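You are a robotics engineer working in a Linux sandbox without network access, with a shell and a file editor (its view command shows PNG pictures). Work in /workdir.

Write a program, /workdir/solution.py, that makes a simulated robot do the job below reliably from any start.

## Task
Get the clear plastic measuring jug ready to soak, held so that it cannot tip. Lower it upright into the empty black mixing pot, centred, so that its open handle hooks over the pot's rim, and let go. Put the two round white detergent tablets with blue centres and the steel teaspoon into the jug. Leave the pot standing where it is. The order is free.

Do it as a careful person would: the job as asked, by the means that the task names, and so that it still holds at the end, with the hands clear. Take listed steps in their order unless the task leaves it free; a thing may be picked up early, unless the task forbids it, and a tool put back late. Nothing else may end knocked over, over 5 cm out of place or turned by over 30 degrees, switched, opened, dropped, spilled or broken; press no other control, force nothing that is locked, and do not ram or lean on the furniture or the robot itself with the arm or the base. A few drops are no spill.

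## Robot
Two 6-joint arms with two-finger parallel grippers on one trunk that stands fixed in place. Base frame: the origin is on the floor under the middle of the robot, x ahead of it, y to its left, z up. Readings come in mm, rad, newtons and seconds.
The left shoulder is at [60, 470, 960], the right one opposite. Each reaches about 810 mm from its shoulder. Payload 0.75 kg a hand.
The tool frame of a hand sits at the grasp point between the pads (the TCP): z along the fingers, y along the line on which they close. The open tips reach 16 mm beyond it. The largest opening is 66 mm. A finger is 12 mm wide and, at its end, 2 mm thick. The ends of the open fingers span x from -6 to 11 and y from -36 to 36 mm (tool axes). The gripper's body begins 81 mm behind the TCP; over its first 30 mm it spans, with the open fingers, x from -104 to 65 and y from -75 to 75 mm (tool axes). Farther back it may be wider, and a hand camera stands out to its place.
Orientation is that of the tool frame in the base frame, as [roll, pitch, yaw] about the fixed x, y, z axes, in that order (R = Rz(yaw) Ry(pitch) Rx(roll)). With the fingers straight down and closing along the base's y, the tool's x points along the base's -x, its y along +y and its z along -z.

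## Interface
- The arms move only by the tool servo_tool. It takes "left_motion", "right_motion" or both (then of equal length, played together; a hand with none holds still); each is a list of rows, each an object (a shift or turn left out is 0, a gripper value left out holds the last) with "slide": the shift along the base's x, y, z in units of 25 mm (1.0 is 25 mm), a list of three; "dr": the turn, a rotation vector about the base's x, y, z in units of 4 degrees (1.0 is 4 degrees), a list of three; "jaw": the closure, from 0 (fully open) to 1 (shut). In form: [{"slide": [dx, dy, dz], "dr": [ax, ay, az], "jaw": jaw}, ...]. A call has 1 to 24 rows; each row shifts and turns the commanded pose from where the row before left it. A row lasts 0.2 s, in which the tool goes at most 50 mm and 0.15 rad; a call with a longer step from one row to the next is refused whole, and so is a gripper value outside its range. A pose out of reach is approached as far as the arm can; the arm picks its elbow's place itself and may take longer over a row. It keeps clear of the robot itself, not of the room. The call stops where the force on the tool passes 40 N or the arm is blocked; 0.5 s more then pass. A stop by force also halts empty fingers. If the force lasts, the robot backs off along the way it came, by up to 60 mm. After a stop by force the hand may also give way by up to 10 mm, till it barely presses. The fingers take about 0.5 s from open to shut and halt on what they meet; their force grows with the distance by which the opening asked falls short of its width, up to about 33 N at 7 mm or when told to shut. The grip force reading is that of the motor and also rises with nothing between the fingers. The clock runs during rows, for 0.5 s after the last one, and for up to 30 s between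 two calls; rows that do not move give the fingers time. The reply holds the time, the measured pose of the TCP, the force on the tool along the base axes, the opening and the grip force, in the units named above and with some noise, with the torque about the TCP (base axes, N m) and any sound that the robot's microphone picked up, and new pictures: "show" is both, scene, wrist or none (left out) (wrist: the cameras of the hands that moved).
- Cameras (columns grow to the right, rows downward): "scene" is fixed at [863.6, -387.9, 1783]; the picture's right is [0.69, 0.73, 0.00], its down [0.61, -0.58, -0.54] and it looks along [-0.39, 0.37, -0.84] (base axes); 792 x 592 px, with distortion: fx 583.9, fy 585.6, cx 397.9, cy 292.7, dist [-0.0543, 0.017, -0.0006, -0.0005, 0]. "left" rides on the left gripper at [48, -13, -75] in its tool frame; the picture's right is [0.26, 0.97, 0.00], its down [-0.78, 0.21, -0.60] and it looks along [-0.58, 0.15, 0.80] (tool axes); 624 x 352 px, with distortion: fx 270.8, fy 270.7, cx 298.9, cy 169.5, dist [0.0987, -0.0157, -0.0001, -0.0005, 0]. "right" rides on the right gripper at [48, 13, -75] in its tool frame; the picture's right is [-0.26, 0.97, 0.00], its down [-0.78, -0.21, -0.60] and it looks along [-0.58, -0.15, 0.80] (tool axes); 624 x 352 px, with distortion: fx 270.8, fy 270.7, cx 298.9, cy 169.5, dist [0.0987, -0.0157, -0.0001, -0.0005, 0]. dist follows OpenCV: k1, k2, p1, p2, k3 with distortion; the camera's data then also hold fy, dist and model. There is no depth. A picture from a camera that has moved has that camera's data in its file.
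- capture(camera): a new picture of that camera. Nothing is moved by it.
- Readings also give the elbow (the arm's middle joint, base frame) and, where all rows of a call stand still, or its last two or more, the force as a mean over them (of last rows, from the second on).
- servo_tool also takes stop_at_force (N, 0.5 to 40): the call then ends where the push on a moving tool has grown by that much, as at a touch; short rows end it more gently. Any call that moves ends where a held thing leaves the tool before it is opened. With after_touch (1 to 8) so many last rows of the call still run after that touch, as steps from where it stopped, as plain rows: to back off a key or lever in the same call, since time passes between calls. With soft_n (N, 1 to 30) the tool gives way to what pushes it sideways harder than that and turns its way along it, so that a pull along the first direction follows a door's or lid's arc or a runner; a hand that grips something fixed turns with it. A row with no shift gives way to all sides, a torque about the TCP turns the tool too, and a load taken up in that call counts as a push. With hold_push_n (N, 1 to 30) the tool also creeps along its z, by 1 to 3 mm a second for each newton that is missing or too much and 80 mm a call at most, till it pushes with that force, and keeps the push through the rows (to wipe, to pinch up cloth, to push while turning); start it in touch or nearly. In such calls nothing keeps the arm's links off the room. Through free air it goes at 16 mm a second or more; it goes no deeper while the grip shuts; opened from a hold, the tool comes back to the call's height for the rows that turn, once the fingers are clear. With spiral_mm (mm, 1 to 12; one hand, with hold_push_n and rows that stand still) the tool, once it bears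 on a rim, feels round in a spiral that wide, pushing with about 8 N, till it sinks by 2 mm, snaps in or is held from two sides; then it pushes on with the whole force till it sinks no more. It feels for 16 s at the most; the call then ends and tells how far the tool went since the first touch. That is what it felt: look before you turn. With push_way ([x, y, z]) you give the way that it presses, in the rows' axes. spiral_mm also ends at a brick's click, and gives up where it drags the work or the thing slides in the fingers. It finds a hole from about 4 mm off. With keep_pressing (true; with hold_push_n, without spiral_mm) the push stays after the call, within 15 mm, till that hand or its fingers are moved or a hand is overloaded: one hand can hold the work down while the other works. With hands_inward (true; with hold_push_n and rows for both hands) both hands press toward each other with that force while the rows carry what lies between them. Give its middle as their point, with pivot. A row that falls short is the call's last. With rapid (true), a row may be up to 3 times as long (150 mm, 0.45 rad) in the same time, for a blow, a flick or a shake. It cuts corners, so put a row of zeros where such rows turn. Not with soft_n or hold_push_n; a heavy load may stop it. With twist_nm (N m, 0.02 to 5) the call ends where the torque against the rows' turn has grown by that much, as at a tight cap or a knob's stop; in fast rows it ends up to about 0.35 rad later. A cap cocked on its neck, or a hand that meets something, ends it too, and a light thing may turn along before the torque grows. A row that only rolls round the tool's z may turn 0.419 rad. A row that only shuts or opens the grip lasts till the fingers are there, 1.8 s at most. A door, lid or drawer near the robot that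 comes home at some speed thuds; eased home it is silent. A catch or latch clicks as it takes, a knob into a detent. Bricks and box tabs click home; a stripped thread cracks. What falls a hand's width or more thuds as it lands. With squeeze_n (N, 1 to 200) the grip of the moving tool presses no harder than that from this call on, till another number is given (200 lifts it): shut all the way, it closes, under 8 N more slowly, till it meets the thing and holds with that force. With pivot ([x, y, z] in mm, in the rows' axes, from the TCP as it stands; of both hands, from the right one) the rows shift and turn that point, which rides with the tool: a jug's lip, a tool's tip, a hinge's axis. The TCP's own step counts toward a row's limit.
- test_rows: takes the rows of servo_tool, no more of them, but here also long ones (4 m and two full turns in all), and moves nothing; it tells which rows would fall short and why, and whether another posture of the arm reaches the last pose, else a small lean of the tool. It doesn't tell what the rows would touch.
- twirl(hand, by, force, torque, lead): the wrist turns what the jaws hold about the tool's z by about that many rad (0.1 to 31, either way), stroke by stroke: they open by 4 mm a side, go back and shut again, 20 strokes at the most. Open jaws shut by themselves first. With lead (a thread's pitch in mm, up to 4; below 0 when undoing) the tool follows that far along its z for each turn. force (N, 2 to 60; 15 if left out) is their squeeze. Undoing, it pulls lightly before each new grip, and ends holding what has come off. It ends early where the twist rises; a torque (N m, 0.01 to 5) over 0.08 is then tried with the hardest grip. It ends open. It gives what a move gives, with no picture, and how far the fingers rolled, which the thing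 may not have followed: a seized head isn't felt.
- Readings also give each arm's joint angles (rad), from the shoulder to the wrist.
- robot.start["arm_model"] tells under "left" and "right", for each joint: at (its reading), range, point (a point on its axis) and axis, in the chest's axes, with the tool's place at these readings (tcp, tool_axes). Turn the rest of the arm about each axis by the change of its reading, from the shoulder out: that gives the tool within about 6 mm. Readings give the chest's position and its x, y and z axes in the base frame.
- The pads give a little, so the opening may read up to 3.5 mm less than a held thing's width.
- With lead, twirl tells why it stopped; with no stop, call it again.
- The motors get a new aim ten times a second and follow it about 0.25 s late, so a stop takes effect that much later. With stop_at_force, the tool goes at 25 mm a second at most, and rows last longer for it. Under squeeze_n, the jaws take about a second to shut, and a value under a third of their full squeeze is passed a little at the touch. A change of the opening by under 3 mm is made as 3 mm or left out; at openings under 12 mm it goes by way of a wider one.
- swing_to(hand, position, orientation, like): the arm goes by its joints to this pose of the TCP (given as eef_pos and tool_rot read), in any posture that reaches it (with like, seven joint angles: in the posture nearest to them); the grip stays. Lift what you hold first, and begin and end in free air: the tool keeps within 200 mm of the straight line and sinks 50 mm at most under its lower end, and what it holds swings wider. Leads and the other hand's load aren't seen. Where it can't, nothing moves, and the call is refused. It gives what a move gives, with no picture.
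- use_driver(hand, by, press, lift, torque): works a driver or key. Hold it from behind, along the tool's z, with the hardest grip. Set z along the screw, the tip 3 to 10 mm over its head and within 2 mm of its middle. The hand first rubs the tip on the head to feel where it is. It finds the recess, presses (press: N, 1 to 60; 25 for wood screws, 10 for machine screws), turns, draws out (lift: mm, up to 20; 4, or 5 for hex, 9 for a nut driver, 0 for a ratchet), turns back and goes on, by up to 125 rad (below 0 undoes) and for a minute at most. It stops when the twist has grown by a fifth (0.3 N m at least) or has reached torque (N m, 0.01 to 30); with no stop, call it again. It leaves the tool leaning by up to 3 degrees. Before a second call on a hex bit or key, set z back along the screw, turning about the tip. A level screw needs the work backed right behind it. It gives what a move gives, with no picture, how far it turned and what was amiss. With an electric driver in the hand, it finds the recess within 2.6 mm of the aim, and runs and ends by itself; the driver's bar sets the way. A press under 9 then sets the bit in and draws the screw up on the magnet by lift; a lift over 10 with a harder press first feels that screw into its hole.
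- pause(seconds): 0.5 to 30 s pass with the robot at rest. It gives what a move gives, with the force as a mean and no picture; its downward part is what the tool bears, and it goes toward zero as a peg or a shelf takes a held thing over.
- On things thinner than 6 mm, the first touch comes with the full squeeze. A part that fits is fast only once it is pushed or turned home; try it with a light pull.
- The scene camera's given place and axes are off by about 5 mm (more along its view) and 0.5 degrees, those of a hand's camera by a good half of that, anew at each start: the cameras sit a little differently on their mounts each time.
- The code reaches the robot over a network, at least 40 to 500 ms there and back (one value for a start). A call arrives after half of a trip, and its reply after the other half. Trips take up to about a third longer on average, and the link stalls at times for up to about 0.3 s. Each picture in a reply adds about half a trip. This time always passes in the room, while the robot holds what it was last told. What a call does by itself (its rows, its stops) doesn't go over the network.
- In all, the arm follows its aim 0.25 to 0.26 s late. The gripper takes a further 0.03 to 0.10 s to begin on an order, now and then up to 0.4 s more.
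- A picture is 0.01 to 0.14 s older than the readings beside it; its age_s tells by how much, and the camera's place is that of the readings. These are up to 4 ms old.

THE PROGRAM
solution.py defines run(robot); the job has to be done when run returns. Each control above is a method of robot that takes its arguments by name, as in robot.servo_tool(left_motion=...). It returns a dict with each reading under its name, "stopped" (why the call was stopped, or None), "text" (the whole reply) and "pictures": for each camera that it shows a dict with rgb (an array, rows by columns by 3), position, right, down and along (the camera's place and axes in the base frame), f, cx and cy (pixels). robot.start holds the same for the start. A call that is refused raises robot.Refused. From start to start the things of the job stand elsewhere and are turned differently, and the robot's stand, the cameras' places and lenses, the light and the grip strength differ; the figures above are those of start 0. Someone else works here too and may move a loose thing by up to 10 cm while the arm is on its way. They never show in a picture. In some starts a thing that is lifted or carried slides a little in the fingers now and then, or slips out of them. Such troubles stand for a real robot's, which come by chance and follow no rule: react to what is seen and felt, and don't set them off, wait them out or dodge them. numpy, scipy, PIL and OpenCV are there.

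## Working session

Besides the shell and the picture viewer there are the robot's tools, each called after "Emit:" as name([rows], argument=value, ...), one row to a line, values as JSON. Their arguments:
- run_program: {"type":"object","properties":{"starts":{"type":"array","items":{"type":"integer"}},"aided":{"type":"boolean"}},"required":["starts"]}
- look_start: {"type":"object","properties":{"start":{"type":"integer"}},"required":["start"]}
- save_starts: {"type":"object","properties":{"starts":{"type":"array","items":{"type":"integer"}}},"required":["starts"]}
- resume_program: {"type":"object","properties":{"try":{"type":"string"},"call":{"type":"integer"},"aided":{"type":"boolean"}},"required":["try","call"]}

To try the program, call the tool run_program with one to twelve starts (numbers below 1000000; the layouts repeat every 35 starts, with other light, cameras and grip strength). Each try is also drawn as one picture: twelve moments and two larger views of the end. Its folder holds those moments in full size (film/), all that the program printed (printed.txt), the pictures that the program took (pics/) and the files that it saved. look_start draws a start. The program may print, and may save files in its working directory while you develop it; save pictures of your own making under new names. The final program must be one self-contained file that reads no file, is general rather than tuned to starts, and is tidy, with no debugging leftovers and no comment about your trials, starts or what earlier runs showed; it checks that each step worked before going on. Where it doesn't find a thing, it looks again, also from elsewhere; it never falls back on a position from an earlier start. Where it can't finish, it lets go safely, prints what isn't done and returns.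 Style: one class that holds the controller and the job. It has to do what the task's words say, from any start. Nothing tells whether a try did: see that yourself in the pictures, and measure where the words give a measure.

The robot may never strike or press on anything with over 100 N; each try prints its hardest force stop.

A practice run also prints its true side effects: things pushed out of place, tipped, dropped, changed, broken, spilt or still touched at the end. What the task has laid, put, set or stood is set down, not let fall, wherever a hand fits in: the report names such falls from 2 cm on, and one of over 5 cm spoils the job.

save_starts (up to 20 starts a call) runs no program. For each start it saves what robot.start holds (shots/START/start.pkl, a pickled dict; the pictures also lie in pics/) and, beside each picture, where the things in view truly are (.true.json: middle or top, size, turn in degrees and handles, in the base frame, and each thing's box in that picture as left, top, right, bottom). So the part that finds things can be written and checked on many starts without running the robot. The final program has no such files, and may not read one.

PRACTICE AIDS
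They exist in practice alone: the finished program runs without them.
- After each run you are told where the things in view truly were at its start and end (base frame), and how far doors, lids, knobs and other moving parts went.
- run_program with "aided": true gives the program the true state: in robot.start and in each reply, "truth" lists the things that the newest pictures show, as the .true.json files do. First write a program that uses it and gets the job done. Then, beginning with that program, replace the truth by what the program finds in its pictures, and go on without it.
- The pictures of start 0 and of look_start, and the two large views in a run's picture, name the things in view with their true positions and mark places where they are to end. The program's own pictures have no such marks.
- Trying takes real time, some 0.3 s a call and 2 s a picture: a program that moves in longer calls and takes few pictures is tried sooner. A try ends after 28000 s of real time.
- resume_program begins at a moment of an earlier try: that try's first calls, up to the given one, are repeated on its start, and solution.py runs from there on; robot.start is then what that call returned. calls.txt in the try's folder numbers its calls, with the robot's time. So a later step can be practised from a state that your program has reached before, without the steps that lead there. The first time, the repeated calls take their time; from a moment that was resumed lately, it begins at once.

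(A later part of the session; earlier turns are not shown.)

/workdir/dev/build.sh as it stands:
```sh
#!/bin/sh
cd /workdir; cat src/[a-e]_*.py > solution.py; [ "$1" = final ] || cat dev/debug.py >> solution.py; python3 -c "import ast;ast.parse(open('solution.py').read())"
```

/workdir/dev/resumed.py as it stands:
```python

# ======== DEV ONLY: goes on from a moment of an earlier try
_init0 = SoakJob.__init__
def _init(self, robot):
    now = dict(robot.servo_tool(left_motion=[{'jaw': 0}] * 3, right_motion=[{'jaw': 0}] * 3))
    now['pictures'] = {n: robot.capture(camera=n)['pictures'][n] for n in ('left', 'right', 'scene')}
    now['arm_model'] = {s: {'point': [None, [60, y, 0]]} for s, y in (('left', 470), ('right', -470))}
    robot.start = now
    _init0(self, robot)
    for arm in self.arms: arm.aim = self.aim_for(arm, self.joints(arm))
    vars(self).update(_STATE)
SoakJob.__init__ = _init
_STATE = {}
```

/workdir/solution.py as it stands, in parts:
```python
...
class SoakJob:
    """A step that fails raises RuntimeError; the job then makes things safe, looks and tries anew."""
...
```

Emit:
resume_program(try="035_start9", call=28, aided=true)

```text
start 9: the program ran to its end; ended at 141 s after 34 calls; force stops 0; side effects: none; picture: runs/038_start9/film.png
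truly, at the start (base frame, mm): measuring jug middle [570.0, 145.0, 932.0], turned 179.0 degrees; mixing pot middle [393.0, -16.0, 927.0], turned -21.0 degrees; detergent tablet middle [643.0, -92.0, 868.0], turned 45.0 degrees; detergent tablet middle [540.0, -75.0, 868.0], turned -156.0 degrees; teaspoon middle [578.0, -216.0, 867.0], turned -125.0 degrees
truly, at the end (base frame, mm): measuring jug middle [574.0, 132.0, 932.0], turned 73.0 degrees; mixing pot middle [394.0, -16.0, 927.0], turned -21.0 degrees; detergent tablet middle [643.0, -92.0, 868.0], turned 45.0 degrees; detergent tablet middle [540.0, -75.0, 868.0], turned -156.0 degrees; teaspoon middle [578.0, -216.0, 867.0], turned -125.0 degrees
truly, parts that move: front right carcass screw slides from -1 (shut) to 23 (open) mm: 0 at the start, 0 to 0 on the way, 0 at the end; back right carcass screw slides from -1 (shut) to 23 (open) mm: 0 at the start, 0 to 0 on the way, 0 at the end; vice jaw slides from -2 (shut) to 55 (open) mm: -2 at the start, -2 to -2 on the way, -2 at the end; vice handle turns from 0 (shut) to 4900 (open) degrees: 0 at the start, 0 to 0 on the way, 0 at the end; front left carcass screw slides from -1 (shut) to 23 (open) mm: 0 at the start, 0 to 0 on the way, 0 at the end
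upright
```

Emit:
resume_program(try="035_start15", call=28, aided=true)

```text
start 15: the program ran to its end; ended at 222 s after 23 calls; force stops 0; side effects: water jug tipped; picture: runs/039_start15/film.png
truly, at the start (base frame, mm): measuring jug middle [597.0, 145.0, 932.0], turned 48.0 degrees; mixing pot middle [443.0, -11.0, 927.0], turned -39.0 degrees; detergent tablet middle [643.0, -92.0, 868.0], turned 45.0 degrees; detergent tablet middle [528.0, -135.0, 868.0], turned -157.0 degrees; teaspoon middle [574.0, -259.0, 867.0], turned 127.0 degrees
truly, at the end (base frame, mm): measuring jug middle [674.0, 23.0, 908.0], turned 57.0 degrees; mixing pot middle [439.0, -13.0, 927.0], turned -39.0 degrees; detergent tablet middle [643.0, -92.0, 868.0], turned 45.0 degrees; detergent tablet middle [528.0, -135.0, 868.0], turned -157.0 degrees; teaspoon middle [574.0, -259.0, 867.0], turned 127.0 degrees
truly, parts that move: front right carcass screw slides from -1 (shut) to 23 (open) mm: 0 at the start, 0 to 0 on the way, 0 at the end; front left carcass screw slides from -1 (shut) to 23 (open) mm: 0 at the start, 0 to 0 on the way, 0 at the end; vice jaw slides from -2 (shut) to 55 (open) mm: -2 at the start, -2 to -2 on the way, -2 at the end; vice handle turns from 0 (shut) to 4900 (open) degrees: 0 at the start, 0 to 0 on the way, 0 at the end
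Trouble: no hand can take the jug to the pot
Trouble: no hand can take the jug to the pot
Trouble: no hand can take the jug to the pot
Trouble: no hand can take the jug to the pot
Trouble: no hand can take the jug to the pot
Trouble: no hand can take the jug to the pot
Trouble: no hand can take the jug to the pot
Trouble: no hand can take the jug to the pot
Trouble: no hand can take the jug to the pot
Trouble: no hand can take the jug to the pot
Trouble: no hand can take the jug to the pot
Trouble: no hand can take the jug to the pot
Trouble: no hand can take the jug to the pot
Trouble: no hand can take the jug to the pot
Trouble: no hand can take the jug to the pot
Trouble: no hand can take the jug to the pot
Trouble: no hand can take the jug to the pot
Trouble: no hand can take the jug to the pot
Not done: the jug is not seen standing upright in the pot; 2 tablet(s) still on the bench; 1 spoon(s) still on the bench
```

Emit:
resume_program(try="035_start21", call=30, aided=true)

```text
start 21: the program ran to its end; ended at 198 s after 81 calls; force stops 0; side effects: none; picture: runs/040_start21/film.png
truly, at the start (base frame, mm): measuring jug middle [599.0, 147.0, 932.0], turned 66.0 degrees; mixing pot middle [382.0, 16.0, 927.0], turned -133.0 degrees; detergent tablet middle [643.0, -92.0, 868.0], turned 45.0 degrees; detergent tablet middle [515.0, -93.0, 868.0], turned 149.0 degrees; teaspoon middle [713.0, -193.0, 867.0], turned 142.0 degrees
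truly, at the end (base frame, mm): measuring jug middle [560.0, 150.0, 932.0], turned -95.0 degrees; mixing pot middle [382.0, 16.0, 927.0], turned -133.0 degrees; detergent tablet middle [643.0, -92.0, 868.0], turned 45.0 degrees; detergent tablet middle [515.0, -93.0, 868.0], turned 149.0 degrees; teaspoon middle [713.0, -193.0, 867.0], turned 142.0 degrees
truly, parts that move: front right carcass screw slides from -1 (shut) to 23 (open) mm: 0 at the start, 0 to 0 on the way, 0 at the end; back right carcass screw slides from -1 (shut) to 23 (open) mm: 0 at the start, 0 to 0 on the way, 0 at the end; vice jaw slides from -2 (shut) to 55 (open) mm: -2 at the start, -2 to -2 on the way, -2 at the end
upright
```

```bash
cd /workdir && cat dev/lg.sh; cat dev/debug.py | head -120; grep -v "^ *$" runs/036_start0/log.txt 2>/dev/null | wc -l
```

```text
#!/bin/sh
# lg.sh run from to [width] [truth pattern]: compact log; truth lines keep only things matching the pattern
awk -v a=$2 -v b=$3 '{c=substr($2,2)+0} c>=a && c<=b' /workdir/runs/$1/log.txt | grep -v "TEXT ..stop\|> look$\|> look left\|> look right\|> look \|> plan_\|> set_fingers" | python3 -c "
import sys,re
pat=sys.argv[1]; last=None
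for l in sys.stdin:
    l=re.sub(r' +',' ',l.rstrip()); l=re.sub(r'lag \[[^]]*\]','',l)
    if 'TRUTH' in l:
        h,t=l.split('TRUTH '); t='; '.join(x for x in t.split('; ') if re.search(pat,x)); t=re.sub(r\"\{'tilt': (\d+)\}\",r't\1',t)
        if t==last: continue
        last=t; l=h+'TRUTH '+t
    print(l[:int(sys.argv[2])])
" "${5:-jug|pot}" ${4:-170}


# ======== DEV ONLY
import time as _time, os as _os, pickle as _pickle, traceback as _tb
np.set_printoptions(precision=1, suppress=True, linewidth=200)
_S = SimpleNamespace(n=0, job=None, depth=0, calls=0, pics=0, last=None)
_LOG = open('log.txt', 'w')
def _p(T):
    r = Rotation.from_matrix(T[:3, :3]).as_euler('xyz', degrees=True)
    return f'[{T[0,3]:.1f} {T[1,3]:.1f} {T[2,3]:.1f} | {r[0]:.1f} {r[1]:.1f} {r[2]:.1f}]'
def _log(*a):
    t = _S.job.reading['t'] if _S.job and 't' in _S.job.reading else 0
    print(f'{t:6.1f} c{_S.calls:<3d}' + '  ' * _S.depth, *a, flush=True, file=_LOG)
_make_view = make_view
def make_view(picture):
    v = _make_view(picture); v.rgb = np.asarray(picture['rgb']); v.no = _S.calls; v.drawn = None
    return v
def _draw(v, outline, T, col):
    k = 2
    if v.drawn is None:
        im = (255 * (v.rgb[..., ::-1] / 255.) ** 0.7).astype(np.uint8); im[v.free == 0] //= 2
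        v.drawn = cv2.resize(im, None, fx=k, fy=k, interpolation=cv2.INTER_CUBIC)
    P, _, _, w = trace(v, outline, T)
    for a, b in project(v, P[w > 0]):
        if abs(a) < 4000 and abs(b) < 4000:
            cv2.circle(v.drawn, (int((a + .5) * k * 16 - 8), int((b + .5) * k * 16 - 8)), 22, col, -1, cv2.LINE_AA, 4)
    cv2.imwrite(f'd{v.no:03d}.jpg', v.drawn)
_track = track
def track(views, outline, prior, spread, *a, **k):
    T, q = _track(views, outline, prior, spread, *a, **k)
    name = next((n for n, o in OUTLINES.items() if o is outline), f'o{len(outline)}')
    d = difference(T, prior)
    _log(f'track {name} d{views[0].no:03d} q={q:.2f} {_p(T)} moved {d[:3]} {d[3:]/DEG}')
    for v in views:
        _draw(v, outline, prior, (0, 0, 255)); _draw(v, outline, T, (0, 255, 0))
    _S.n += 1
    _pickle.dump(([{k: getattr(v, k) for k in ('eye', 'axes', 'free', 'rgb', 'focal', 'centre', 'radial')} for v in views], name, outline, prior, spread, T, q), open(f't{views[0].no:03d}_{_S.n}_{name}.pkl', 'wb')) if _KEEP else None
    return T, q
_KEEP = True
class _Spy:
    def __init__(s, robot): s.r = robot; s.start = robot.start; s.Refused = robot.Refused
    def __getattr__(s, n):
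        f = getattr(s.r, n)
        def g(*a, **k):
            _S.calls += 1
            r = f(*a, **k)
            if r.get('stopped'): _log('STOPPED', r['stopped'])
            odd = [l for l in r.get('text', '').split('\n') if l.strip() and not l.startswith(('t:', 'left_', 'right_', 'chest', 'truth', 'left joints allow', 'right joints allow', 'stops so far', 'stopped in'))]
            if odd and n != 'capture': _log('TEXT', str(odd)[:300])
            if 'truth' in r: _S.last = r['truth']
            return r
        return g
def _truth():
    if _S.last is None: return
    ts = _S.last['things'] if isinstance(_S.last, dict) else _S.last
    _log('   TRUTH', '; '.join(f"{t['name'].split()[-1]} {np.array(t['centre'])} yaw {t.get('yaw')} {({k: v for k, v in t.items() if 'tilt' in k or 'tip' in k})}" for t in ts if 'centre' in t and any(n in t['name'] for n in OUTLINES)))
    _S.last = None
def _wrap(name, after=None):
    f = getattr(SoakJob, name)
    def g(self, *a, **k):
        _S.job = self
        _log('>', name, *[getattr(x, 'side', None) or getattr(x, 'name', None) or (_p(x) if getattr(x, 'shape', 0) == (4, 4) else x if isinstance(x, (int, float, str, dict)) else '') for x in a])
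        _S.depth += 1; t0 = _time.process_time()
        try:
            r = f(self, *a, **k)
            if after: after(self, r, *a)
            return r
        finally:
            _S.depth -= 1
    setattr(SoakJob, name, g)
def _arrived(self, r, arm, goal, *a):
    d = difference(self.tool(arm), goal)
    _log(f'at {d[:3]} {d[3:]/DEG} lag {np.r_[arm.trail[:3],arm.trail[3:]/DEG]} F {np.array(self.reading[arm.side+"_force"])} w {self.opening(arm)}')
_AFTER = dict(glide=_arrived, travel=_arrived, feel_down=_arrived,
    set_fingers=lambda s, r, arm, *a: _log('width', s.opening(arm), 'grip', s.reading[arm.side + '_grasp_force']),
    survey=lambda s, r, *a: [_log(t.name, _p(t.pose)) for t in s.things] + [_log('seat', s.seat is not None and _p(s.seat))],
    look=lambda s, r, *a: _truth(),
    jug_from_pot=lambda s, r, *a: _log('=> jug in pot', _p(r)))
for _n in ('glide travel feel_down set_fingers survey look go_and_look size_up close_in grip let_go rise put_back make_safe plan_carry '
           'draw_in right_jug post_watcher jug_from_pot lower_jug seat_jug plan_loading pick_up put_in_jug look_into_jug look_at_load').split():
    if hasattr(SoakJob, _n): _wrap(_n, _AFTER.get(_n))
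_print = print
def print(*a, **k):
    _print(*a, **k)
    if 'file' not in k: _log('PRINT', *a)
def run(robot):
    SoakJob(_Spy(robot)).run()
    _log('end; cpu', _time.process_time())
298
```

```bash
cd /workdir && cat src/a_geometry.py src/b_shapes.py src/d_arm.py
```

```text
"""Stands the measuring jug in the mixing pot, then puts the tablets and the teaspoon into it.

Things are found by laying outlines of their shapes over the edges in the pictures. The scene
camera tells roughly where they are; every grasp and release is then steered by a hand's camera,
so that errors in the arm's readings cancel. Lengths are in mm, angles in rad, poses 4 x 4.
"""
import itertools
from types import SimpleNamespace

import cv2
import numpy as np
from scipy.spatial.transform import Rotation

X, Y, Z = np.eye(3)
DEG = np.pi / 180
BENCH = 860.0                                # nominal height of the bench top
WORKSPACE = ((250, 830), (-500, 500))        # x and y that the hands can serve


# ---------------------------------------------------------------- geometry

def norm(v):
    return np.linalg.norm(v, axis=-1)


def unit(v):
    return v / (norm(v)[..., None] + 1e-9)


def dot(a, b):
    return np.sum(a * b, axis=-1, keepdims=True)


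def grid(*axes):
    return np.array(list(itertools.product(*axes)), float)


def heading(v):
    return np.arctan2(v[..., 1], v[..., 0])


def shift(p):
    p = np.asarray(p, float)
    T = np.tile(np.eye(4), p.shape[:-1] + (1, 1))
    T[..., :3, 3] = p
    return T


def turn(axis, angle=1.0):
    v = np.asarray(angle, float)[..., None] * axis
    T = shift(0 * v)
    T[..., :3, :3] = Rotation.from_rotvec(v.reshape(-1, 3)).as_matrix().reshape(v.shape + (3,))
    return T


def place(T):
    return T[..., :3, 3]


def apply(T, points):
    return np.asarray(points, float) @ np.swapaxes(T[..., :3, :3], -1, -2) + (
        place(T)[..., None, :] if np.ndim(points) > 1 else place(T))


def nudged(T, d):
    """T shifted by d[:3] and turned about its own origin by d[3:], both in base axes."""
    return shift(place(T) + d[..., :3]) @ turn(d[..., 3:]) @ shift(-place(T)) @ T


def difference(A, B):
    """The nudge that takes B to A."""
    return np.r_[place(A) - place(B), Rotation.from_matrix(A[:3, :3] @ B[:3, :3].T).as_rotvec()]


def levelled(T):
    return shift(place(T)) @ turn(Z, heading(T[:3, 0]))


def lean(T):
    return np.arccos(np.clip(T[..., 2, 2], -1, 1))


inverse = np.linalg.inv


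# ---------------------------------------------------------------- shapes
# An outline is a table of rows: point, direction, two half axes of the section round the point
# (zero for a sharp edge), the way that it faces (zero if seen from all sides) and a weight.

def edge(points, weight=1.0):
    points = np.asarray(points, float)
    return np.c_[points, unit(np.gradient(points, axis=0)), np.zeros((len(points), 9)),
                 np.full(len(points), weight)]


def circle(count):
    a = (np.arange(count) + 0.5) * 2 * np.pi / count
    return np.c_[np.cos(a), np.sin(a), 0 * a]


def loop(points, weight=1.0):
    return edge(np.r_[points[-1:], points, points[:1]], weight)[1:-1]


def ring(radius, height, count, weight=1.0, solid=False):
    rows = loop(circle(count) * radius + height * Z, weight)
    rows[:, 12:15] = circle(count) * solid
    return rows


def tube(points, wide, thick):
    """Both flanks of a rod whose middle line lies in the x-z plane."""
    rows = edge(points)
    rows[:, 6:9] = np.reshape(wide, (-1, 1)) * Y
    rows[:, 9:12] = np.reshape(thick, (-1, 1)) * np.cross(rows[:, 3:6], Y)
    other = rows.copy()
    other[:, 3:6] *= -1
    return np.r_[rows, other]


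def cone(low, high, count):
    """Flanks of a cone between two pairs of radius and height."""
    radius, height = np.linspace(low, high, count).T
    return tube(np.outer(height, Z), radius, radius)


def moved(outline, T):
    turned = (outline[:, :15].reshape(-1, 3) @ T[:3, :3].T).reshape(-1, 15)
    return np.c_[turned[:, :3] + place(T), turned[:, 3:], outline[:, 15]]


def jug_rim(spout=11.8, weight=1.0):
    """The jug stands on its origin, with the spout toward -x and the handle toward +x."""
    off = np.abs(heading(-circle(56)))[:, None]
    bulge = spout * np.clip(1 - (np.hypot(off, 0.08) - 0.08) / 0.66, 0, 1) ** 2.3
    return ring(58.9 + bulge, JUG_HEIGHT, 56, weight)


def jug_wall(low):
    """The jug's outline from this height up to near its rim."""
    flanks = cone(*((49.9 + 0.067 * z, z) for z in (max(low, 8), 118)), 10)
    return flanks if low > 0 else np.r_[ring(48.6, 1, 32), flanks]


def pot_outline(density):
    return np.r_[ring(78.4, POT_HEIGHT, 20 * density), ring(71.2, POT_HEIGHT, 20 * density),
                 ring(60.6, 0, 18 * density, solid=True), cone((61.8, 10), (74.5, 115), 5 * density)]


def spoon_middle(x):
    """The middle line of the spoon, whose bowl lies toward +x."""
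    z = np.interp(x, [-70, -52, -38, -15, 10, 24, 30], [4.3, 1.5, 2.6, 8, 11.8, 11, 8])
    return np.stack([x, 0 * x, z], -1)


def spoon_outline():
    c = circle(30)
    bowl = loop(np.c_[47.4 + 21.8 * c[:, 0], 14.5 * c[:, 1] * (1 - 0.09 * c[:, 0]), [8.2] * 30])
    x = np.linspace(-67, 19, 18)
    return np.r_[bowl[c[:, 0] > -0.98], edge([[-70, y, 4.3] for y in (-2, 0, 2)]),
                 tube(spoon_middle(x), np.interp(x, [-66, -45, -15, 10], [5, 4.4, 2.5, 1.4]), 1)]


def finger_outline(opening):
    along = np.linspace(0.06, 0.7, 10)[:, None]
    front, back = np.array([8, 0, 16.2]), np.array([-1.4, 0, 16.2])
    lines = [(front + 3.1 * Y) * (1 - along) + along * [19.7, 26, -40],
             back * (1 - along) + along * [-21.9, 5.7, -40],
             front + (back - front) * np.linspace(0.2, 0.8, 6)[:, None]]
    return np.concatenate([edge((line + opening / 2 * Y) * [1, side, 1])
                           for line in lines for side in (-1, 1)])


JUG_HEIGHT, POT_HEIGHT = 145.0, 135.0
HANDLE = np.array([[x, 0, 132] for x in (63, 68, 74, 79)]
                  + [[84, 0, 131], [90.5, 0, 127], [94.4, 0, 120]]
                  + [[95, 0, z] for z in np.linspace(113, 37, 8)])
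HANDLED = ('jug', 'spoon')                   # the things whose turn can be seen
ROUND_JUG = np.r_[jug_rim(0), jug_wall(0)]
JUG_TOP = np.r_[jug_rim(), tube(HANDLE, 10.4, 4.8)]
PLAIN_TABLET = np.r_[ring(19.4, 15, 32), ring(19, 2, 32, 0.6, solid=True),
                     cone((19.5, 5), (19.5, 11), 3)]
OUTLINES = {
    'jug': np.r_[JUG_TOP, jug_wall(0)],
    'pot': pot_outline(2),
    'tablet': np.r_[PLAIN_TABLET, ring(8.2, 16.6, 24)],
    'spoon': spoon_outline(),
}
UPTURNED = {                                 # as they may lie after a fall
    'tablet': PLAIN_TABLET,
    'spoon': moved(spoon_outline(), shift(13.5 * Z) @ turn(Y, 4 * DEG) @ turn(X, np.pi)),
}
# Seen edge on, the rings of a lying jug would match any straight line, so they count for less.
LYING_JUG = np.r_[jug_rim(weight=0.35), ring(48.6, 1, 32, 0.6), tube(HANDLE, 10.4, 4.8), jug_wall(8)]
LYING = [shift([-72, 0, 50]) @ turn(Y, 86 * DEG) @ turn(Z, side * 63 * DEG)
         for side in (-1, 1)]                # poses of the jug on its side, resting on its handle


def jug_outside(height):
    """What shows of the jug's outline when its base is at this height in the pot."""
    return np.r_[JUG_TOP, jug_wall(min(POT_HEIGHT - height - 16 * (height < 120), 100))]


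# ---------------------------------------------------------------- arm and hand

UPPER_ARM, FOREARM, HAND = 305.9, 300.0, 199.7
LIMB = 48.0                                  # half the thickness of the forearm
REACH = 572.0                                # how far the wrist goes from the shoulder with ease
STRAIGHT = 0.85                              # with the elbow bent less, friction reads as a high force
LOWEST = np.array([-2.0, -1.5, 0.24, -2.6, 0.3, -3.0])
HIGHEST = np.array([2.0, 1.38, 2.7, 2.6, 2.16, 3.0])
SAG = np.array([0, -10, -10, 0, 6, 0]) / 1000        # how far the joints trail their aim at rest
FRICTION = np.array([2, 16, 7, 4, 5, 3]) / 1000      # and how much more when they move
TIP = np.array([3.3, 0, 16])                 # midway between the fingertips, in tool axes
RAIL = grid([-38, 0, 38], range(-75, 76, 25), [-81, -105])      # the two bars of the gripper's body
HOUSING = grid([-104, -82, -60], [-28, 0, 28], [-81, -120])


def attitude(azimuth, tilt, roll):
    """Fingers tilted from straight down toward the azimuth; at no roll the camera is beneath."""
    return turn(Z, azimuth) @ turn(Y, -np.asarray(tilt)) @ np.diag([-1.0, 1, -1, 1]) @ turn(Z, roll)


def to_joints(shoulder, T):
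    """Swing, lift of the upper arm, bend of the elbow and the three angles of the wrist."""
    wrist = apply(T, -HAND * Z) - shoulder
    d = np.clip(norm(wrist), 50, UPPER_ARM + FOREARM - 1e-3)
    lift = (np.arctan2(norm(wrist[..., :2]), wrist[..., 2])
            - np.arccos((UPPER_ARM ** 2 + d * d - FOREARM ** 2) / (2 * UPPER_ARM * d)))
    bend = np.arccos((d * d - UPPER_ARM ** 2 - FOREARM ** 2) / (2 * UPPER_ARM * FOREARM))
    M = turn(Y, -lift - bend) @ turn(Z, -heading(wrist)) @ T
    return np.stack([heading(wrist), lift, bend, heading(M[..., 2]), lean(M),
                     np.arctan2(M[..., 2, 1], -M[..., 2, 0])], -1)


def to_frames(shoulder, q):
    """Poses of the elbow and of the tool."""
    elbow = shift(shoulder) @ turn(Z, q[..., 0]) @ turn(Y, q[..., 1]) @ shift(UPPER_ARM * Z)
    wrist = elbow @ turn(Y, q[..., 2]) @ shift(FOREARM * Z)
    return elbow, wrist @ turn(Z, q[..., 3]) @ turn(Y, q[..., 4]) @ turn(Z, q[..., 5]) @ shift(HAND * Z)


def elbow_at(shoulder, T):
    return place(to_frames(shoulder, to_joints(shoulder, T))[0])


def slack(shoulder, T):
    """How far the joints are from their limits at T; below zero if it cannot be reached."""
    q = to_joints(shoulder, T)
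    return np.minimum(q - LOWEST, HIGHEST - q).min(-1)


def pulled_in(shoulder, T, *like):
    """T, drawn level toward the shoulder till it is in easy reach, or in as easy as `like` is."""
    reach = max([REACH] + [norm(apply(other, -HAND * Z) - shoulder) + 3 for other in like])
    wrist = apply(T, -HAND * Z) - shoulder
    level = wrist * [1, 1, 0]
    excess = norm(level) - np.sqrt(np.maximum(min(reach, 600) ** 2 - wrist[..., 2] ** 2, 1e4))
    return shift(-unit(level) * np.maximum(excess, 0)[..., None]) @ T


def finger_parts(opening):
    """Corners of the convex parts of both fingers, in tool axes."""
    blade = [[8, 0, 16], [-2, 0, 16], [8, 3, 16], [20, 26, -40], [-21, 5, -40], [-21, 26, -40],
             [-27, 6, -58], [22, 32, -56]]
    root = [[31, 4, -48], [27, 27, -50], [33, 4, -62], [28, 30, -62], [0, 6, -62], [0, 6, -48]]
    return [(part + opening / 2 * Y) * [1, side, 1] for part in (blade, root) for side in (-1, 1)]


def hand_points(opening):
    """Points spread over the fingers, the gripper's body and the camera, in tool axes."""
    z = np.linspace(16, -74, 13)
    x_low, x_high, y_low, y_high = (np.interp(-z, [-16, 40, 55], ends) for ends in (
        [-1.4, -22, -33], [8, 20, 33], [0, 5.7, 5], [3, 26, 32]))
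    fingers = [np.c_[x, side * (y + opening / 2), z]
               for x in (x_low, x_high) for y in (y_low, y_high) for side in (-1, 1)]
    return np.concatenate([*fingers, RAIL, HOUSING, grid([45, 65], [-32, 0, 32], [-66, -95]),
                           *(44 * circle(8) - back * Z for back in (130, 165, HAND))])


def rod_gap(points, a, b):
    """Distance of points from the line between a and b."""
    share = np.clip(dot(points - a, b - a) / dot(b - a, b - a), 0, 1)
    return norm(points - a - share * (b - a))


def drum_gap(points, foot, radius, height, taper):
    """Distance of points from an upright drum that narrows downward; below zero inside it."""
    over = points[..., 2] - foot[2] - height
    out = norm(points[..., :2] - foot[:2]) - radius - taper * np.minimum(over, 0)
    return np.hypot(np.maximum(out, 0), np.maximum(over, 0)) + np.minimum(np.maximum(out, over), 0)


DRUMS = {                                    # x, radius and height of drums that hold each thing
    'pot': [(0, 79, POT_HEIGHT)],
    'jug': [(0, 60, JUG_HEIGHT), (-50, 22, JUG_HEIGHT), (82, 20, 138)],
    'tablet': [(0, 20, 17)],
    'spoon': [(55, 16, 11), (38, 15, 11), (10, 6, 13), (-15, 6, 10), (-40, 6, 6), (-63, 7, 6)],
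}
BODIES = {                                   # points that stand for each thing when it is held
    'jug': np.r_[50 * circle(12), 56 * circle(8) + 90 * Z, HANDLE[::2] + 5 * X],
    'tablet': np.r_[20 * circle(8), 20 * circle(8) + 16 * Z],
    'spoon': np.r_[spoon_middle(np.linspace(-70, 70, 11)), [[47, 15, 8], [47, -15, 8]]],
}
OPENING = {'jug': 40, 'handle': 28, 'tablet': 64, 'spoon': 26, 'press': 0}   # as the hand comes
HELD_OPENING = {'jug': (1.0, 14), 'tablet': (12, 44), 'spoon': (0.5, 16)}


def lies(thing):
    return lean(thing.pose) > 1


def drums(thing):
    """Foot, radius and height of upright drums that hold a thing."""
    if lies(thing):
        return zip(apply(thing.pose, [[0, 0, 40], [0, 0, 105], [85, 0, 85]]), (66, 72, 55), (58, 62, 25))
    return [(apply(thing.pose, x * X), radius, height) for x, radius, height in DRUMS[thing.name]]


def rim_grasps():
    """Tool poses, in the jug's frame, that pinch its wall with the camera on top.

    The fingers go no deeper than their lower edges can follow the curve of the wall.
    """
    angle, side, tilt, depth = grid(range(0, 360, 6), [-1, 1], range(24, 58, 3), [13, 25]).T
    off_spout = np.abs(angle - 6 * side - 180) > 44
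    angle, tilt = angle * DEG, tilt * DEG
    corner, slope = 4.7 * np.sin(tilt), np.tan(tilt + 20 * DEG)
    depth = np.clip(46 / slope - corner, 12, depth)
    ahead = np.minimum(0.375 * (depth + corner) * slope, 19)
    tip = np.stack([-ahead ** 2 / 232, side * ahead, -depth], -1)
    poses = (turn(Z, angle) @ shift([58.5, 0, JUG_HEIGHT]) @ turn(Y, 3.8 * DEG) @ shift(tip)
             @ attitude(side * np.pi / 2, tilt, np.pi) @ shift(-TIP))
    return np.unique(poses[off_spout], axis=0)


def handle_grasps():
    """Tool poses, in the jug's frame, that pinch its handle from one side, clear of its wall."""
    side, cant, azimuth, tilt, roll = grid([-90, 90], range(-16, 17, 8), [-90, 90], range(0, 58, 6),
                                           [0, 180]).T * DEG
    poses = (shift([95, 0, 75]) @ turn(Z, cant) @ turn(X, side) @ attitude(azimuth, tilt, roll)
             @ shift(-TIP))
    points = apply(poses, hand_points(OPENING['handle']))
    return poses[drum_gap(points, 0 * Z, 59, JUG_HEIGHT, 0.067).min(-1) > 4]


def tablet_grasps():
    """Tool poses that take a tablet by its sides, a little past its middle or, at need, short of it."""
    short, azimuth, tilt, roll = grid([0, 1], range(0, 360, 10), range(0, 58, 3), [0, 180]).T
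    tip = np.where(short[:, None], [-3, 0, 8], np.outer(5 * np.sin(tilt * DEG), X) + 6 * Z)
    poses = turn(Z, azimuth * DEG) @ shift(tip) @ attitude(0, tilt * DEG, roll * DEG) @ shift(-TIP)
    return poses[tilt >= 36 * short]


def spoon_grasps():
    """Tool poses that pinch the spoon's neck by its edges, with the fingertips on the bench."""
    cant, azimuth, tilt, roll = grid(range(-45, 46, 3), [0, 180], range(0, 46, 5), [0, 180]).T * DEG
    R = turn(X, cant) @ attitude(azimuth, tilt, roll)
    neck = spoon_middle(np.where(azimuth == 0, -12 + 20 * np.abs(cant), 6))
    lowest = apply(R, grid([-4.7, 4.7], [-6, 6], [0]))[..., 2].min(-1)
    bite = (neck[:, 2] + lowest) / -R[:, 2, 2]
    return shift(neck) @ R @ shift(bite[:, None] * Z - TIP)


def spoon_presses():
    """Tool poses in which the shut fingertips rest on the spoon's bowl or on its handle."""
    x, azimuth, tilt, roll = grid([47, -52], range(0, 360, 10), range(0, 55, 6), [0, 180]).T
    tip = np.c_[x, 0 * x, 3 + 4.7 * np.sin(tilt * DEG)]
    return shift(tip) @ attitude(azimuth * DEG, tilt * DEG, roll * DEG) @ shift(-TIP)


def mouth_floor(points, margin=11):
    """The lowest height that points may take when they are lowered into or beside the jug."""
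    r = norm(points[..., :2]) + margin
    return np.where(r < 57, np.maximum(36, (r - 48) * JUG_HEIGHT / 9),
                    np.where(r < 103 + 2 * margin, JUG_HEIGHT + margin, 20))


def shortfall(value, wanted):
    return np.maximum(wanted - value, 0)


def strain(shoulder, *poses):
    """The cost of taking all these poses; 1000 or more if one is out of reach."""
    q = np.array([to_joints(shoulder, T) for T in poses])
    room, bend = np.minimum(q - LOWEST, HIGHEST - q).min((0, -1)), q[..., 2].min(0)
    return (300 * shortfall(room, 0.35) ** 2 + 1000 * (room < 0.02)
            + 300 * shortfall(bend, STRAIGHT) ** 2 + 500 * shortfall(bend, 0.58))


GRASPS = {'jug': rim_grasps(), 'handle': handle_grasps(), 'tablet': tablet_grasps(),
          'spoon': spoon_grasps(), 'press': spoon_presses()}
```

```bash
cd /workdir && sh dev/lg.sh 036_start0 0 200 190 jug | grep -v "> glide\|> travel\|> rise\|track o\|track pot\|track tablet\|track spoon\| tablet \[\| spoon \[\|seat False" | head -150
```

```text
 71.0 c4 > survey {}
 76.4 c5 at [ 1.9 7. -1.4] [ 0.1 -0.5 0.4]  F [11.9 0.6 9.5] w 65.9
 76.4 c6 TRUTH jug [578. -12. 908.] yaw -81.0 t86
 76.4 c6 pot [353.6 15.4 858.8 | 0.0 0.0 -0.0]
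 76.4 c6 jug [504.7 -3.1 909.8 | -85.8 27.0 -82.0]
 76.4 c6 > right_jug
 76.4 c6 > size_up right jug [92.8 -15.4 69.9 | 0.0 60.0 82.0]
 76.4 c6 > go_and_look right 300 [585.4 -84.7 885.8 | 157.4 31.9 175.0]
 87.0 c7 width 65.9 grip 0.0
 90.9 c8 at [ 1.8 -0.2 -8.9] [-1. 0.4 -0. ]  F [-17.1 -13.9 -7.7] w 65.9
 90.9 c9 > close_in right jug handle [92.8 -15.4 69.9 | 0.0 60.0 82.0] 75 45
 99.6 c11 at [-2.5 0.8 -2.2] [0. 0.2 0. ]  F [3.6 2. 6.8] w 65.9
 103.5 c14 at [-0.3 -0.3 -1.9] [ 0.1 0.2 -0.1]  F [-11.9 -9.3 -0.9] w 65.9
 106.0 c16 width 28.2 grip 0.1
 109.4 c18 at [-0.2 0.3 -1.4] [ 0.1 0.1 -0.2]  F [7.7 5.6 1.3] w 28.2
 109.4 c18 > feel_down right [576.8 -82.3 890.0 | 158.6 33.1 176.5] 6 0 6
 120.4 c28 at [ 0.1 2.2 -6.6] [-0.2 -0.1 0.1]  F [-13. -11.7 1.7] w 28.2
 120.4 c28 > grip right jug [93.8 -8.4 69.6 | -0.4 60.0 81.5]
 121.9 c29 width 9.3 grip 33.0
 125.2 c30 > make_safe
 125.2 c30 > put_back right
 126.7 c31 at [-0.7 0.4 -2.1] [-0.2 0.3 0.2]  F [-10.3 -9.3 -5.3] w 9.3
 126.7 c31 > feel_down right [583.5 -26.1 885.0 | 159.3 33.9 -168.4] 10 -8 4
 135.6 c39 at [1. 0.9 2.4] [ 0.3 -0.1 -0.2]  F [-8.9 -7.6 1.4] w 9.3
 135.6 c39 > let_go right
 137.1 c40 width 24.3 grip 0.1
 144.3 c42 at [-0.4 -1. 19.4] [ 1.3 -1.5 -0. ]  F [11. 1.3 8.9] w 24.3
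 144.3 c42 > survey {}
 144.3 c43 TRUTH jug [566. 40. 908.] yaw -66.0 t86
 144.3 c43 pot [353.6 15.4 858.9 | 0.0 0.0 -0.0]
 144.3 c43 jug [493.4 29.4 909.3 | -85.7 27.0 -66.8]
 144.3 c43 > right_jug
 144.3 c43 > size_up right jug [92.8 -15.4 69.9 | 0.0 60.0 82.0]
 144.3 c43 > go_and_look right 300 [592.6 -28.2 885.5 | 157.5 32.0 -169.8]
 154.9 c44 width 65.9 grip 0.1
 159.1 c45 at [ 4.2 -0.2 -2. ] [-0.3 -0.4 -0.6]  F [-19.4 -12.3 -8.4] w 65.9
 159.1 c46 > close_in right jug handle [95.0 -15.5 69.9 | 0.0 60.0 90.0] 75 45
 164.4 c47 at [-2.5 0.6 -0.4] [0.4 0.6 0.7]  F [4.5 1.6 5.5] w 65.9
 168.3 c50 at [-0.4 0.4 -1. ] [-0.3 0.4 -0.2]  F [-12.1 -8.8 -0.1] w 65.9
 171.3 c52 width 27.8 grip 0.1
 173.6 c53 at [ 0.5 -0.2 0. ] [ 0.4 -0.6 0.1]  F [-19.5 -14.6 2. ] w 27.8
 173.6 c53 > feel_down right [584.8 -32.6 886.2 | 151.0 30.9 -172.6] 6 0 6
 186.1 c64 at [ 0. 2.7 -5.1] [ 0.2 -0.2 -0. ]  F [-18.9 -13.9 3. ] w 27.5
 186.1 c64 > grip right jug [94.8 -9.8 70.5 | -0.2 59.8 89.9]
 187.6 c65 width 9.0 grip 33.1
 189.9 c66 > make_safe
 189.9 c66 > put_back right
 191.6 c67 at [0.1 2.3 0.3] [0. 0.1 0.3]  F [-4.2 -4.5 -6.5] w 9.0
 191.6 c67 > feel_down right [574.7 3.8 881.9 | 150.5 31.8 -172.7] 10 -8 4
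 199.4 c74 at [ 3. 0.7 11.2] [ 0.5 -0.9 0. ]  F [ 5.4 3.9 -1. ] w 9.0
 199.4 c74 > let_go right
 200.7 c75 width 24.0 grip 0.0
 208.2 c77 at [-1.8 -0.2 20.4] [ 1.3 -1.4 -0.1]  F [11.4 0.6 9.9] w 24.0
 208.2 c77 > survey {}
 208.2 c78 TRUTH jug [566. 76. 908.] yaw -68.0 t86
 208.2 c78 pot [353.6 15.5 858.6 | 0.0 0.0 -0.0]
 208.2 c78 jug [493.6 68.4 909.7 | -85.8 26.9 -68.7]
 208.2 c78 > right_jug
 208.2 c78 > size_up right jug [95.0 -14.9 68.3 | 0.0 54.0 90.0]
 208.2 c78 > go_and_look right 300 [590.1 5.6 884.4 | 146.4 35.1 -179.6]
 219.5 c79 width 65.9 grip 0.1
 223.8 c80 at [ 3.7 0.1 -3.9] [-0.5 0.3 -0.4]  F [-17.4 -15.2 -6. ] w 65.9
 223.8 c81 > close_in right jug handle [95.0 -14.9 68.3 | 0.0 54.0 90.0] 75 45
 232.5 c83 at [-1. 0.8 -3.6] [ 0.3 0.3 -0.1]  F [4.2 3.3 6.2] w 65.9
 236.6 c86 at [-1.3 0.1 -0.9] [-0.2 0.2 0.4]  F [-19.2 -16. -1.3] w 65.9
 239.4 c88 width 28.2 grip 0.2
 241.6 c89 at [-1. -0.3 0.8] [-0. -0.2 -0.1]  F [-21.7 -19.1 0.4] w 28.2
 241.6 c89 > feel_down right [588.0 11.4 880.9 | 148.6 37.4 -178.5] 6 0 6
 252.9 c99 at [2.1 1.4 1.4] [ 0.6 -0.5 -0.1]  F [-18.6 -16.4 2.8] w 27.8
 252.9 c99 > grip right jug [94.0 -15.7 70.9 | -0.2 53.3 90.2]
 254.3 c100 width 9.0 grip 32.9
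 256.6 c101 > make_safe
 256.6 c101 > put_back right
 258.1 c102 at [ 0.2 0.7 -3.4] [-0.3 0.3 -0.1]  F [10.7 10.6 -4.3] w 9.0
 258.1 c102 > feel_down right [580.1 36.7 881.8 | 146.9 38.1 -179.0] 10 -8 4
 267.0 c110 at [1.6 1.5 1.4] [ 0.4 -0.5 -0.1]  F [-23.9 -22.1 -0.3] w 9.3
 267.0 c110 > let_go right
 268.5 c111 width 24.3 grip 0.1
 276.1 c113 at [-0.2 -1.2 23.9] [ 1.7 -1.4 -0.2]  F [11.7 0.4 9.2] w 24.3
 276.1 c113 > survey {}
 276.1 c114 TRUTH jug [557. 101. 908.] yaw -67.0 t86
 276.1 c114 pot [353.6 15.5 858.7 | 0.0 0.0 -0.0]
 276.1 c114 jug [485.4 90.2 909.6 | -85.9 27.0 -66.6]
 276.1 c114 > right_jug
 276.1 c114 > size_up right jug [97.1 -14.7 68.3 | 0.0 54.0 98.0]
 276.1 c114 > go_and_look right 300 [584.9 29.4 882.9 | 137.4 32.1 178.1]
 287.3 c115 width 65.9 grip 0.1
 291.7 c116 at [ 4. 0. -2.9] [-0.2 0.2 -0.2]  F [-15.6 -10.8 -3.3] w 65.9
 291.7 c117 > close_in right jug handle [97.1 -14.7 68.3 | 0.0 54.0 98.0] 75 45
 296.6 c118 at [-1. -0.3 -1.2] [ 0.2 -0. 0.3]  F [4.6 3. 6.4] w 65.9
 300.8 c121 at [-0.3 0.1 -0.6] [-0.2 -0. 0.1]  F [-19.2 -14.9 1.6] w 65.9
 303.6 c123 width 28.2 grip 0.1
 306.1 c124 at [-1. 0.6 -0.3] [-0.2 0.2 0.3]  F [-21.2 -18.2 1.7] w 28.2
 306.1 c124 > feel_down right [585.6 35.2 876.9 | 137.5 34.2 176.4] 6 0 6
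 313.8 c131 at [2.8 0.9 4.9] [ 0.5 -0.7 -0.1]  F [-17.4 -14.5 3.3] w 27.8
 313.8 c131 > grip right jug [95.2 -18.9 71.6 | -0.6 53.3 97.7]
 315.4 c132 width 9.6 grip 33.2
 317.9 c133 > make_safe
 317.9 c133 > put_back right
 321.5 c136 at [0.5 0.8 2.1] [-0. -0.3 0.2]  F [-9.1 -7.2 -8.7] w 9.6
 321.5 c136 > feel_down right [572.3 70.1 882.0 | 137.9 34.6 177.8] 10 -8 4
 321.5 c137 STOPPED stopped in row 1 (right hand): the force on the tool passed its limit at 40 N (the readings are from after the stop); the commanded pose is now the measured one
 338.3 c150 at [-2.3 4.7 -2. ] [ 0.2 -0.3 -0. ]  F [ -9.9 -10.1 0.9] w 9.3
 338.3 c150 > let_go right
 339.7 c151 width 24.3 grip 0.1
 347.7 c153 at [-0.4 1.3 23.5] [ 1.8 -0.8 -0.1]  F [12.1 1.9 10.8] w 24.3
 347.7 c153 > survey {}
 347.7 c154 TRUTH jug [536. 137. 908.] yaw -64.0 t86
 347.7 c154 pot [353.6 15.5 858.8 | 0.0 0.0 -0.0]
 347.7 c154 jug [464.8 124.1 909.9 | -86.0 27.0 -64.1]
 347.7 c154 > right_jug
 347.7 c154 > size_up left jug [-25.0 -50.9 139.1 | -173.0 -56.8 -35.8]
 347.7 c154 > go_and_look left 300 [588.7 178.4 975.1 | 91.5 -7.8 -9.1]
 360.3 c155 width 65.9 grip 0.0
 365.2 c156 at [-0.8 -1. -4.4] [0.5 0.8 0.1]  F [-19.9 9.5 -9.7] w 65.9
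 365.2 c157 > close_in left jug jug [-25.0 -50.9 139.1 | -173.0 -56.8 -35.8] 75 45
 391.8 c162 at [-1.3 2.5 -7.5] [ 0.1 0. -0.4]  F [10.4 -1.2 2.2] w 65.9
 396.0 c165 at [-0.4 -0.5 -1.2] [-0.3 0.2 -0. ]  F [34.1 -0.8 -6.1] w 65.9
 398.6 c167 width 39.7 grip 0.1
 402.7 c169 at [-0.6 -0.8 0.7] [ 0. -0.1 0. ]  F [10. -1.7 -1.4] w 39.7
 402.7 c169 > grip left jug [-24.9 -51.7 138.3 | -172.8 -56.8 -36.1]
 404.4 c170 width 6.1 grip 32.9
 417.0 c173 > make_safe
 417.0 c173 > put_back left
 418.5 c174 at [ 0.4 -0.8 1.1] [ 0.3 -0.2 0.2]  F [18.9 -6.8 -2.2] w 5.8
 418.5 c174 > feel_down left [476.1 138.5 1003.6 | -172.8 -56.8 -77.2] 10 -8 4
 428.4 c183 at [-1.6 0.3 2.4] [-0.4 0.3 0.3]  F [-3. 2.7 -0.1] w 5.8
 428.4 c183 > let_go left
 429.9 c184 width 20.8 grip 0.1
 437.4 c186 at [-0.9 0. 8.8] [-0.7 -1.4 0.5]  F [ 1.7 -1. -7.7] w 20.8
 437.4 c186 > survey {}
 437.4 c187 TRUTH jug [534. 148. 932.] yaw -44.0 t0
 437.4 c187 pot [353.6 15.5 858.9 | 0.0 0.0 -0.0]
 437.4 c187 jug [524.0 161.8 859.1 | 0.0 0.0 -43.6]
 437.4 c187 PRINT upright
```

```bash
cd /workdir && for r in 032_start143 028_start145; do echo == $r; grep -n "PRINT\|STOPPED\|> survey\|> make_safe" runs/$r/log.txt | head -8 | cut -c1-170; done; head -3 runs/032_start143/calls.txt | cut -c1-150; grep -n " pot \[\| jug \[" runs/032_start143/log.txt | head -3 | cut -c1-100;  grep -n " pot \[\| jug \[" runs/028_start145/log.txt | head -3| cut -c1-100
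```

```text
== 032_start143
3:   0.0 c0   > survey {}
27:  14.3 c7   PRINT Trouble: the jug is not where it was
28:  14.3 c7   > make_safe
32:  24.5 c10  > survey {}
66:  46.4 c23    STOPPED stopped in row 12 (left hand): the held thing left the tool; the commanded pose is now the measured one
67:  49.8 c23  PRINT Trouble: stopped in row 12 (left hand): the held thing left the tool; the commanded pose is now the measured one
68:  49.8 c23  > make_safe
75:  60.8 c27  > survey {}
== 028_start145
3:   0.0 c0   > survey {}
40:  24.1 c15    STOPPED stopped in row 8 (right hand): the held thing left the tool; the commanded pose is now the measured one
41:  26.7 c15  PRINT Trouble: stopped in row 8 (right hand): the held thing left the tool; the commanded pose is now the measured one
42:  26.7 c15  > make_safe
49:  37.7 c19  > survey {}
168: 104.4 c52  > survey {}
288: 169.3 c85  PRINT Not done: the jug is not seen standing upright in the pot; 2 tablet(s) still on the bench; 1 spoon(s) still on the bench
1 1.1 s capture
2 4.5 s servo_tool
3 9.9 s servo_tool
5:   0.0 c1     pot [362.0 7.2 862.1 | 0.0 0.0 -0.0]
6:   0.0 c1     jug [572.3 96.6 859.7 | 0.0 0.0 125.5]
13:   0.0 c1     > size_up left jug [34.2 -44.9 130.8 | 175.1 -38.9 -134.9]
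7:   3.4 c2     pot [417.7 -115.0 861.1 | 0.0 0.0 -0.0]
8:   3.4 c2     jug [515.4 73.7 860.9 | 0.0 0.0 50.6]
15:   3.4 c2     > size_up right jug [-34.8 -44.8 138.9 | -173.6 -53.8 -47.2]
```

```bash
cd /workdir && cat > dev/lying.py <<'EOF'
_survey1 = SoakJob.survey
def _survey(self, needed):
    if not self.visits: self.visits = [(self.arms[0], 0 * X)]
    _survey1(self, needed)
SoakJob.survey = _survey
EOF
sh dev/build.sh && cat dev/resumed.py dev/lying.py >> solution.py && echo "_STATE = dict(jug_side=np.array([210., 89, 0]))" >> solution.py
```

```text
(no output)
```

Emit:
resume_program(try="032_start143", call=27, aided=true)

```text
start 143: the program ran to its end; ended at 362 s after 180 calls; force stops 0; side effects: none; picture: runs/041_start143/film.png
truly, at the start (base frame, mm): measuring jug middle [573.0, 109.0, 932.0], turned 126.0 degrees; mixing pot middle [371.0, 6.0, 927.0], turned -72.0 degrees; detergent tablet middle [643.0, -92.0, 868.0], turned 45.0 degrees; detergent tablet middle [537.0, -182.0, 868.0], turned -122.0 degrees; teaspoon middle [721.0, -240.0, 867.0], turned -29.0 degrees
truly, at the end (base frame, mm): measuring jug middle [366.0, 20.0, 952.0], turned 105.0 degrees; mixing pot middle [370.0, 4.0, 927.0], turned -74.0 degrees; detergent tablet middle [389.0, -14.0, 893.0], turned 51.0 degrees; detergent tablet middle [368.0, 30.0, 891.0], turned -166.0 degrees; teaspoon middle [362.0, 12.0, 937.0], turned -109.0 degrees
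truly, parts that move: front right carcass screw slides from -1 (shut) to 23 (open) mm: 0 at the start, 0 to 0 on the way, 0 at the end; back right carcass screw slides from -1 (shut) to 23 (open) mm: 0 at the start, 0 to 0 on the way, 0 at the end; vice jaw slides from -2 (shut) to 55 (open) mm: -2 at the start, -2 to -2 on the way, -2 at the end; vice handle turns from 0 (shut) to 4900 (open) degrees: 0 at the start, 0 to 0 on the way, 0 at the end; sealant gun rod slides from -1 (shut) to 70 (open) mm: -0 at the start, -0 to -0 on the way, -0 at the end; sealant gun trigger slides from 0 (shut) to 20 (open) mm: -0 at the start, -0 to -0 on the way, -0 at the end
Done: the jug stands in the pot, with both tablets and the teaspoon in it.
```

```bash
cd /workdir && echo "_STATE = dict(jug_side=np.array([98., 189, 0]))" >> solution.py
```

```text
(no output)
```

Emit:
resume_program(try="028_start145", call=19, aided=true)

```text
start 145: the program ran to its end; ended at 436 s after 225 calls; force stops 0; side effects: none; picture: runs/042_start145/film.png
truly, at the start (base frame, mm): measuring jug middle [524.0, 85.0, 932.0], turned 51.0 degrees; mixing pot middle [416.0, -116.0, 927.0], turned 49.0 degrees; detergent tablet middle [643.0, -163.0, 868.0], turned 45.0 degrees; detergent tablet middle [514.0, -238.0, 868.0], turned 103.0 degrees; teaspoon middle [731.0, -242.0, 867.0], turned -90.0 degrees
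truly, at the end (base frame, mm): measuring jug middle [434.0, -115.0, 952.0], turned -3.0 degrees; mixing pot middle [417.0, -115.0, 927.0], turned 48.0 degrees; teaspoon middle [422.0, -116.0, 933.0], turned -8.0 degrees
truly, parts that move: front right carcass screw slides from -1 (shut) to 23 (open) mm: 0 at the start, 0 to 0 on the way, 0 at the end; back right carcass screw slides from -1 (shut) to 23 (open) mm: 0 at the start, 0 to 0 on the way, 0 at the end; vice jaw slides from -2 (shut) to 55 (open) mm: -2 at the start, -2 to -2 on the way, -2 at the end; vice handle turns from 0 (shut) to 4900 (open) degrees: 0 at the start, 0 to 0 on the way, 0 at the end; sealant gun rod slides from -1 (shut) to 70 (open) mm: -0 at the start, -0 to -0 on the way, -0 at the end; sealant gun trigger slides from 0 (shut) to 20 (open) mm: -0 at the start, -0 to -0 on the way, -0 at the end
Done: the jug stands in the pot, with both tablets and the teaspoon in it.
```

View /workdir/runs/042_start145/film.png

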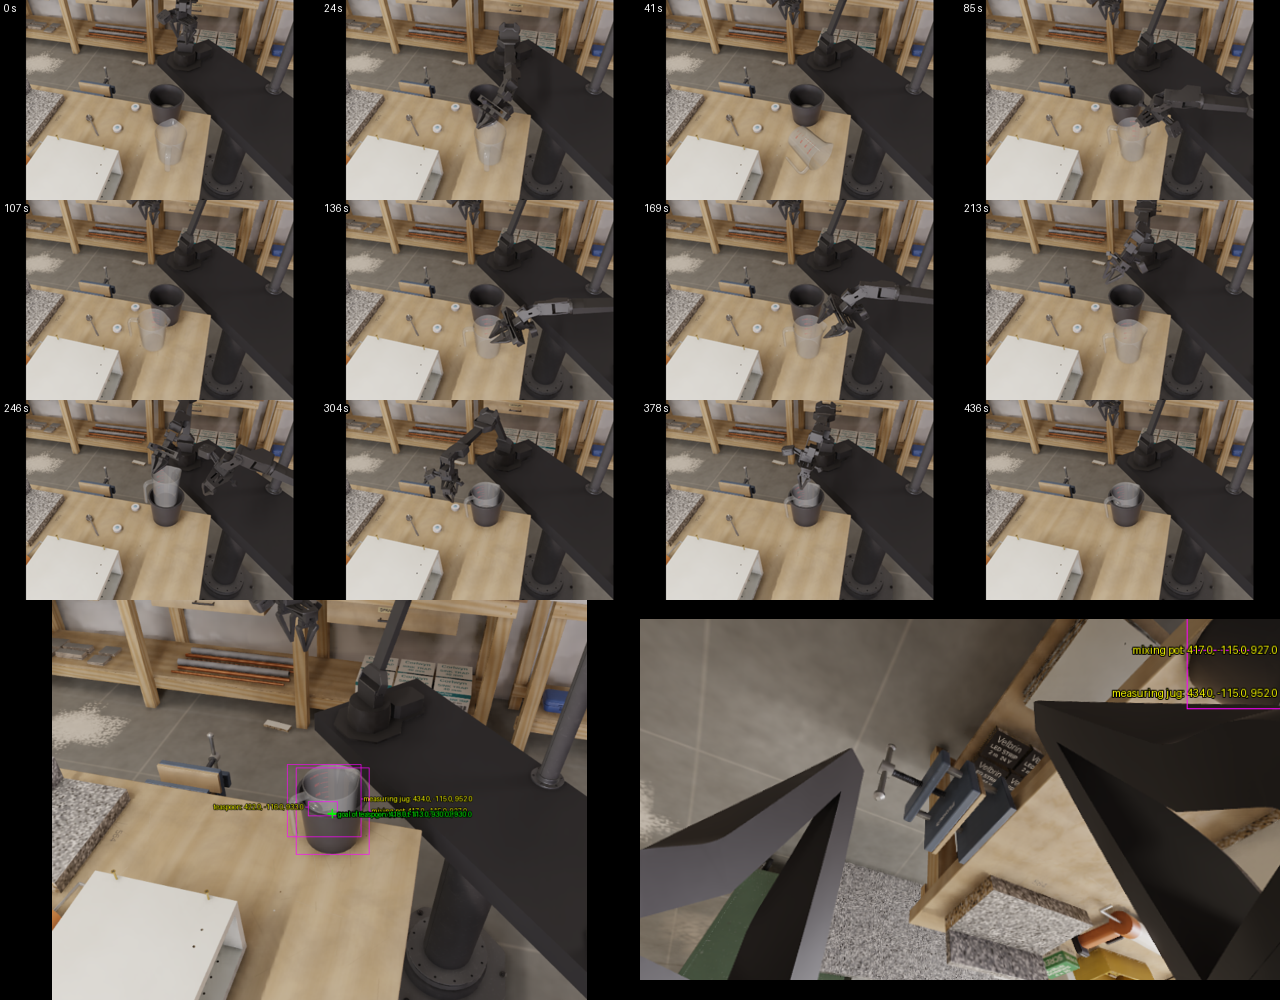

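```bash
cd /workdir && cat dev/peek.py && sh dev/build.sh && cat dev/resumed.py dev/peek.py >> solution.py && echo "_STATE=dict(lowerings=1,fallen={'spoon'},left_to_do={'tablet':0,'spoon':1})" >> solution.py && tail -3 solution.py
```

```text
# ======== DEV ONLY: a picture after each step of a grasp
def _peek(name):
    f = getattr(SoakJob, name)
    def g(self, arm, *a, **k):
        r = f(self, arm, *a, **k)
        if place(self.tool(arm))[2] < 900:
            p = self.robot.capture(camera=arm.side)['pictures'][arm.side]
            cv2.imwrite(f'p{_S.calls:03d}.jpg', cv2.resize(np.asarray(p['rgb'])[20:330, 110:500, ::-1], None, fx=2, fy=2, interpolation=cv2.INTER_CUBIC)); _truth()
        return r
    setattr(SoakJob, name, g)
for _n in ('glide', 'feel_down', 'set_fingers'): _peek(_n)
    setattr(SoakJob, name, g)
for _n in ('glide', 'feel_down', 'set_fingers'): _peek(_n)
_STATE=dict(lowerings=1,fallen={'spoon'},left_to_do={'tablet':0,'spoon':1})
```

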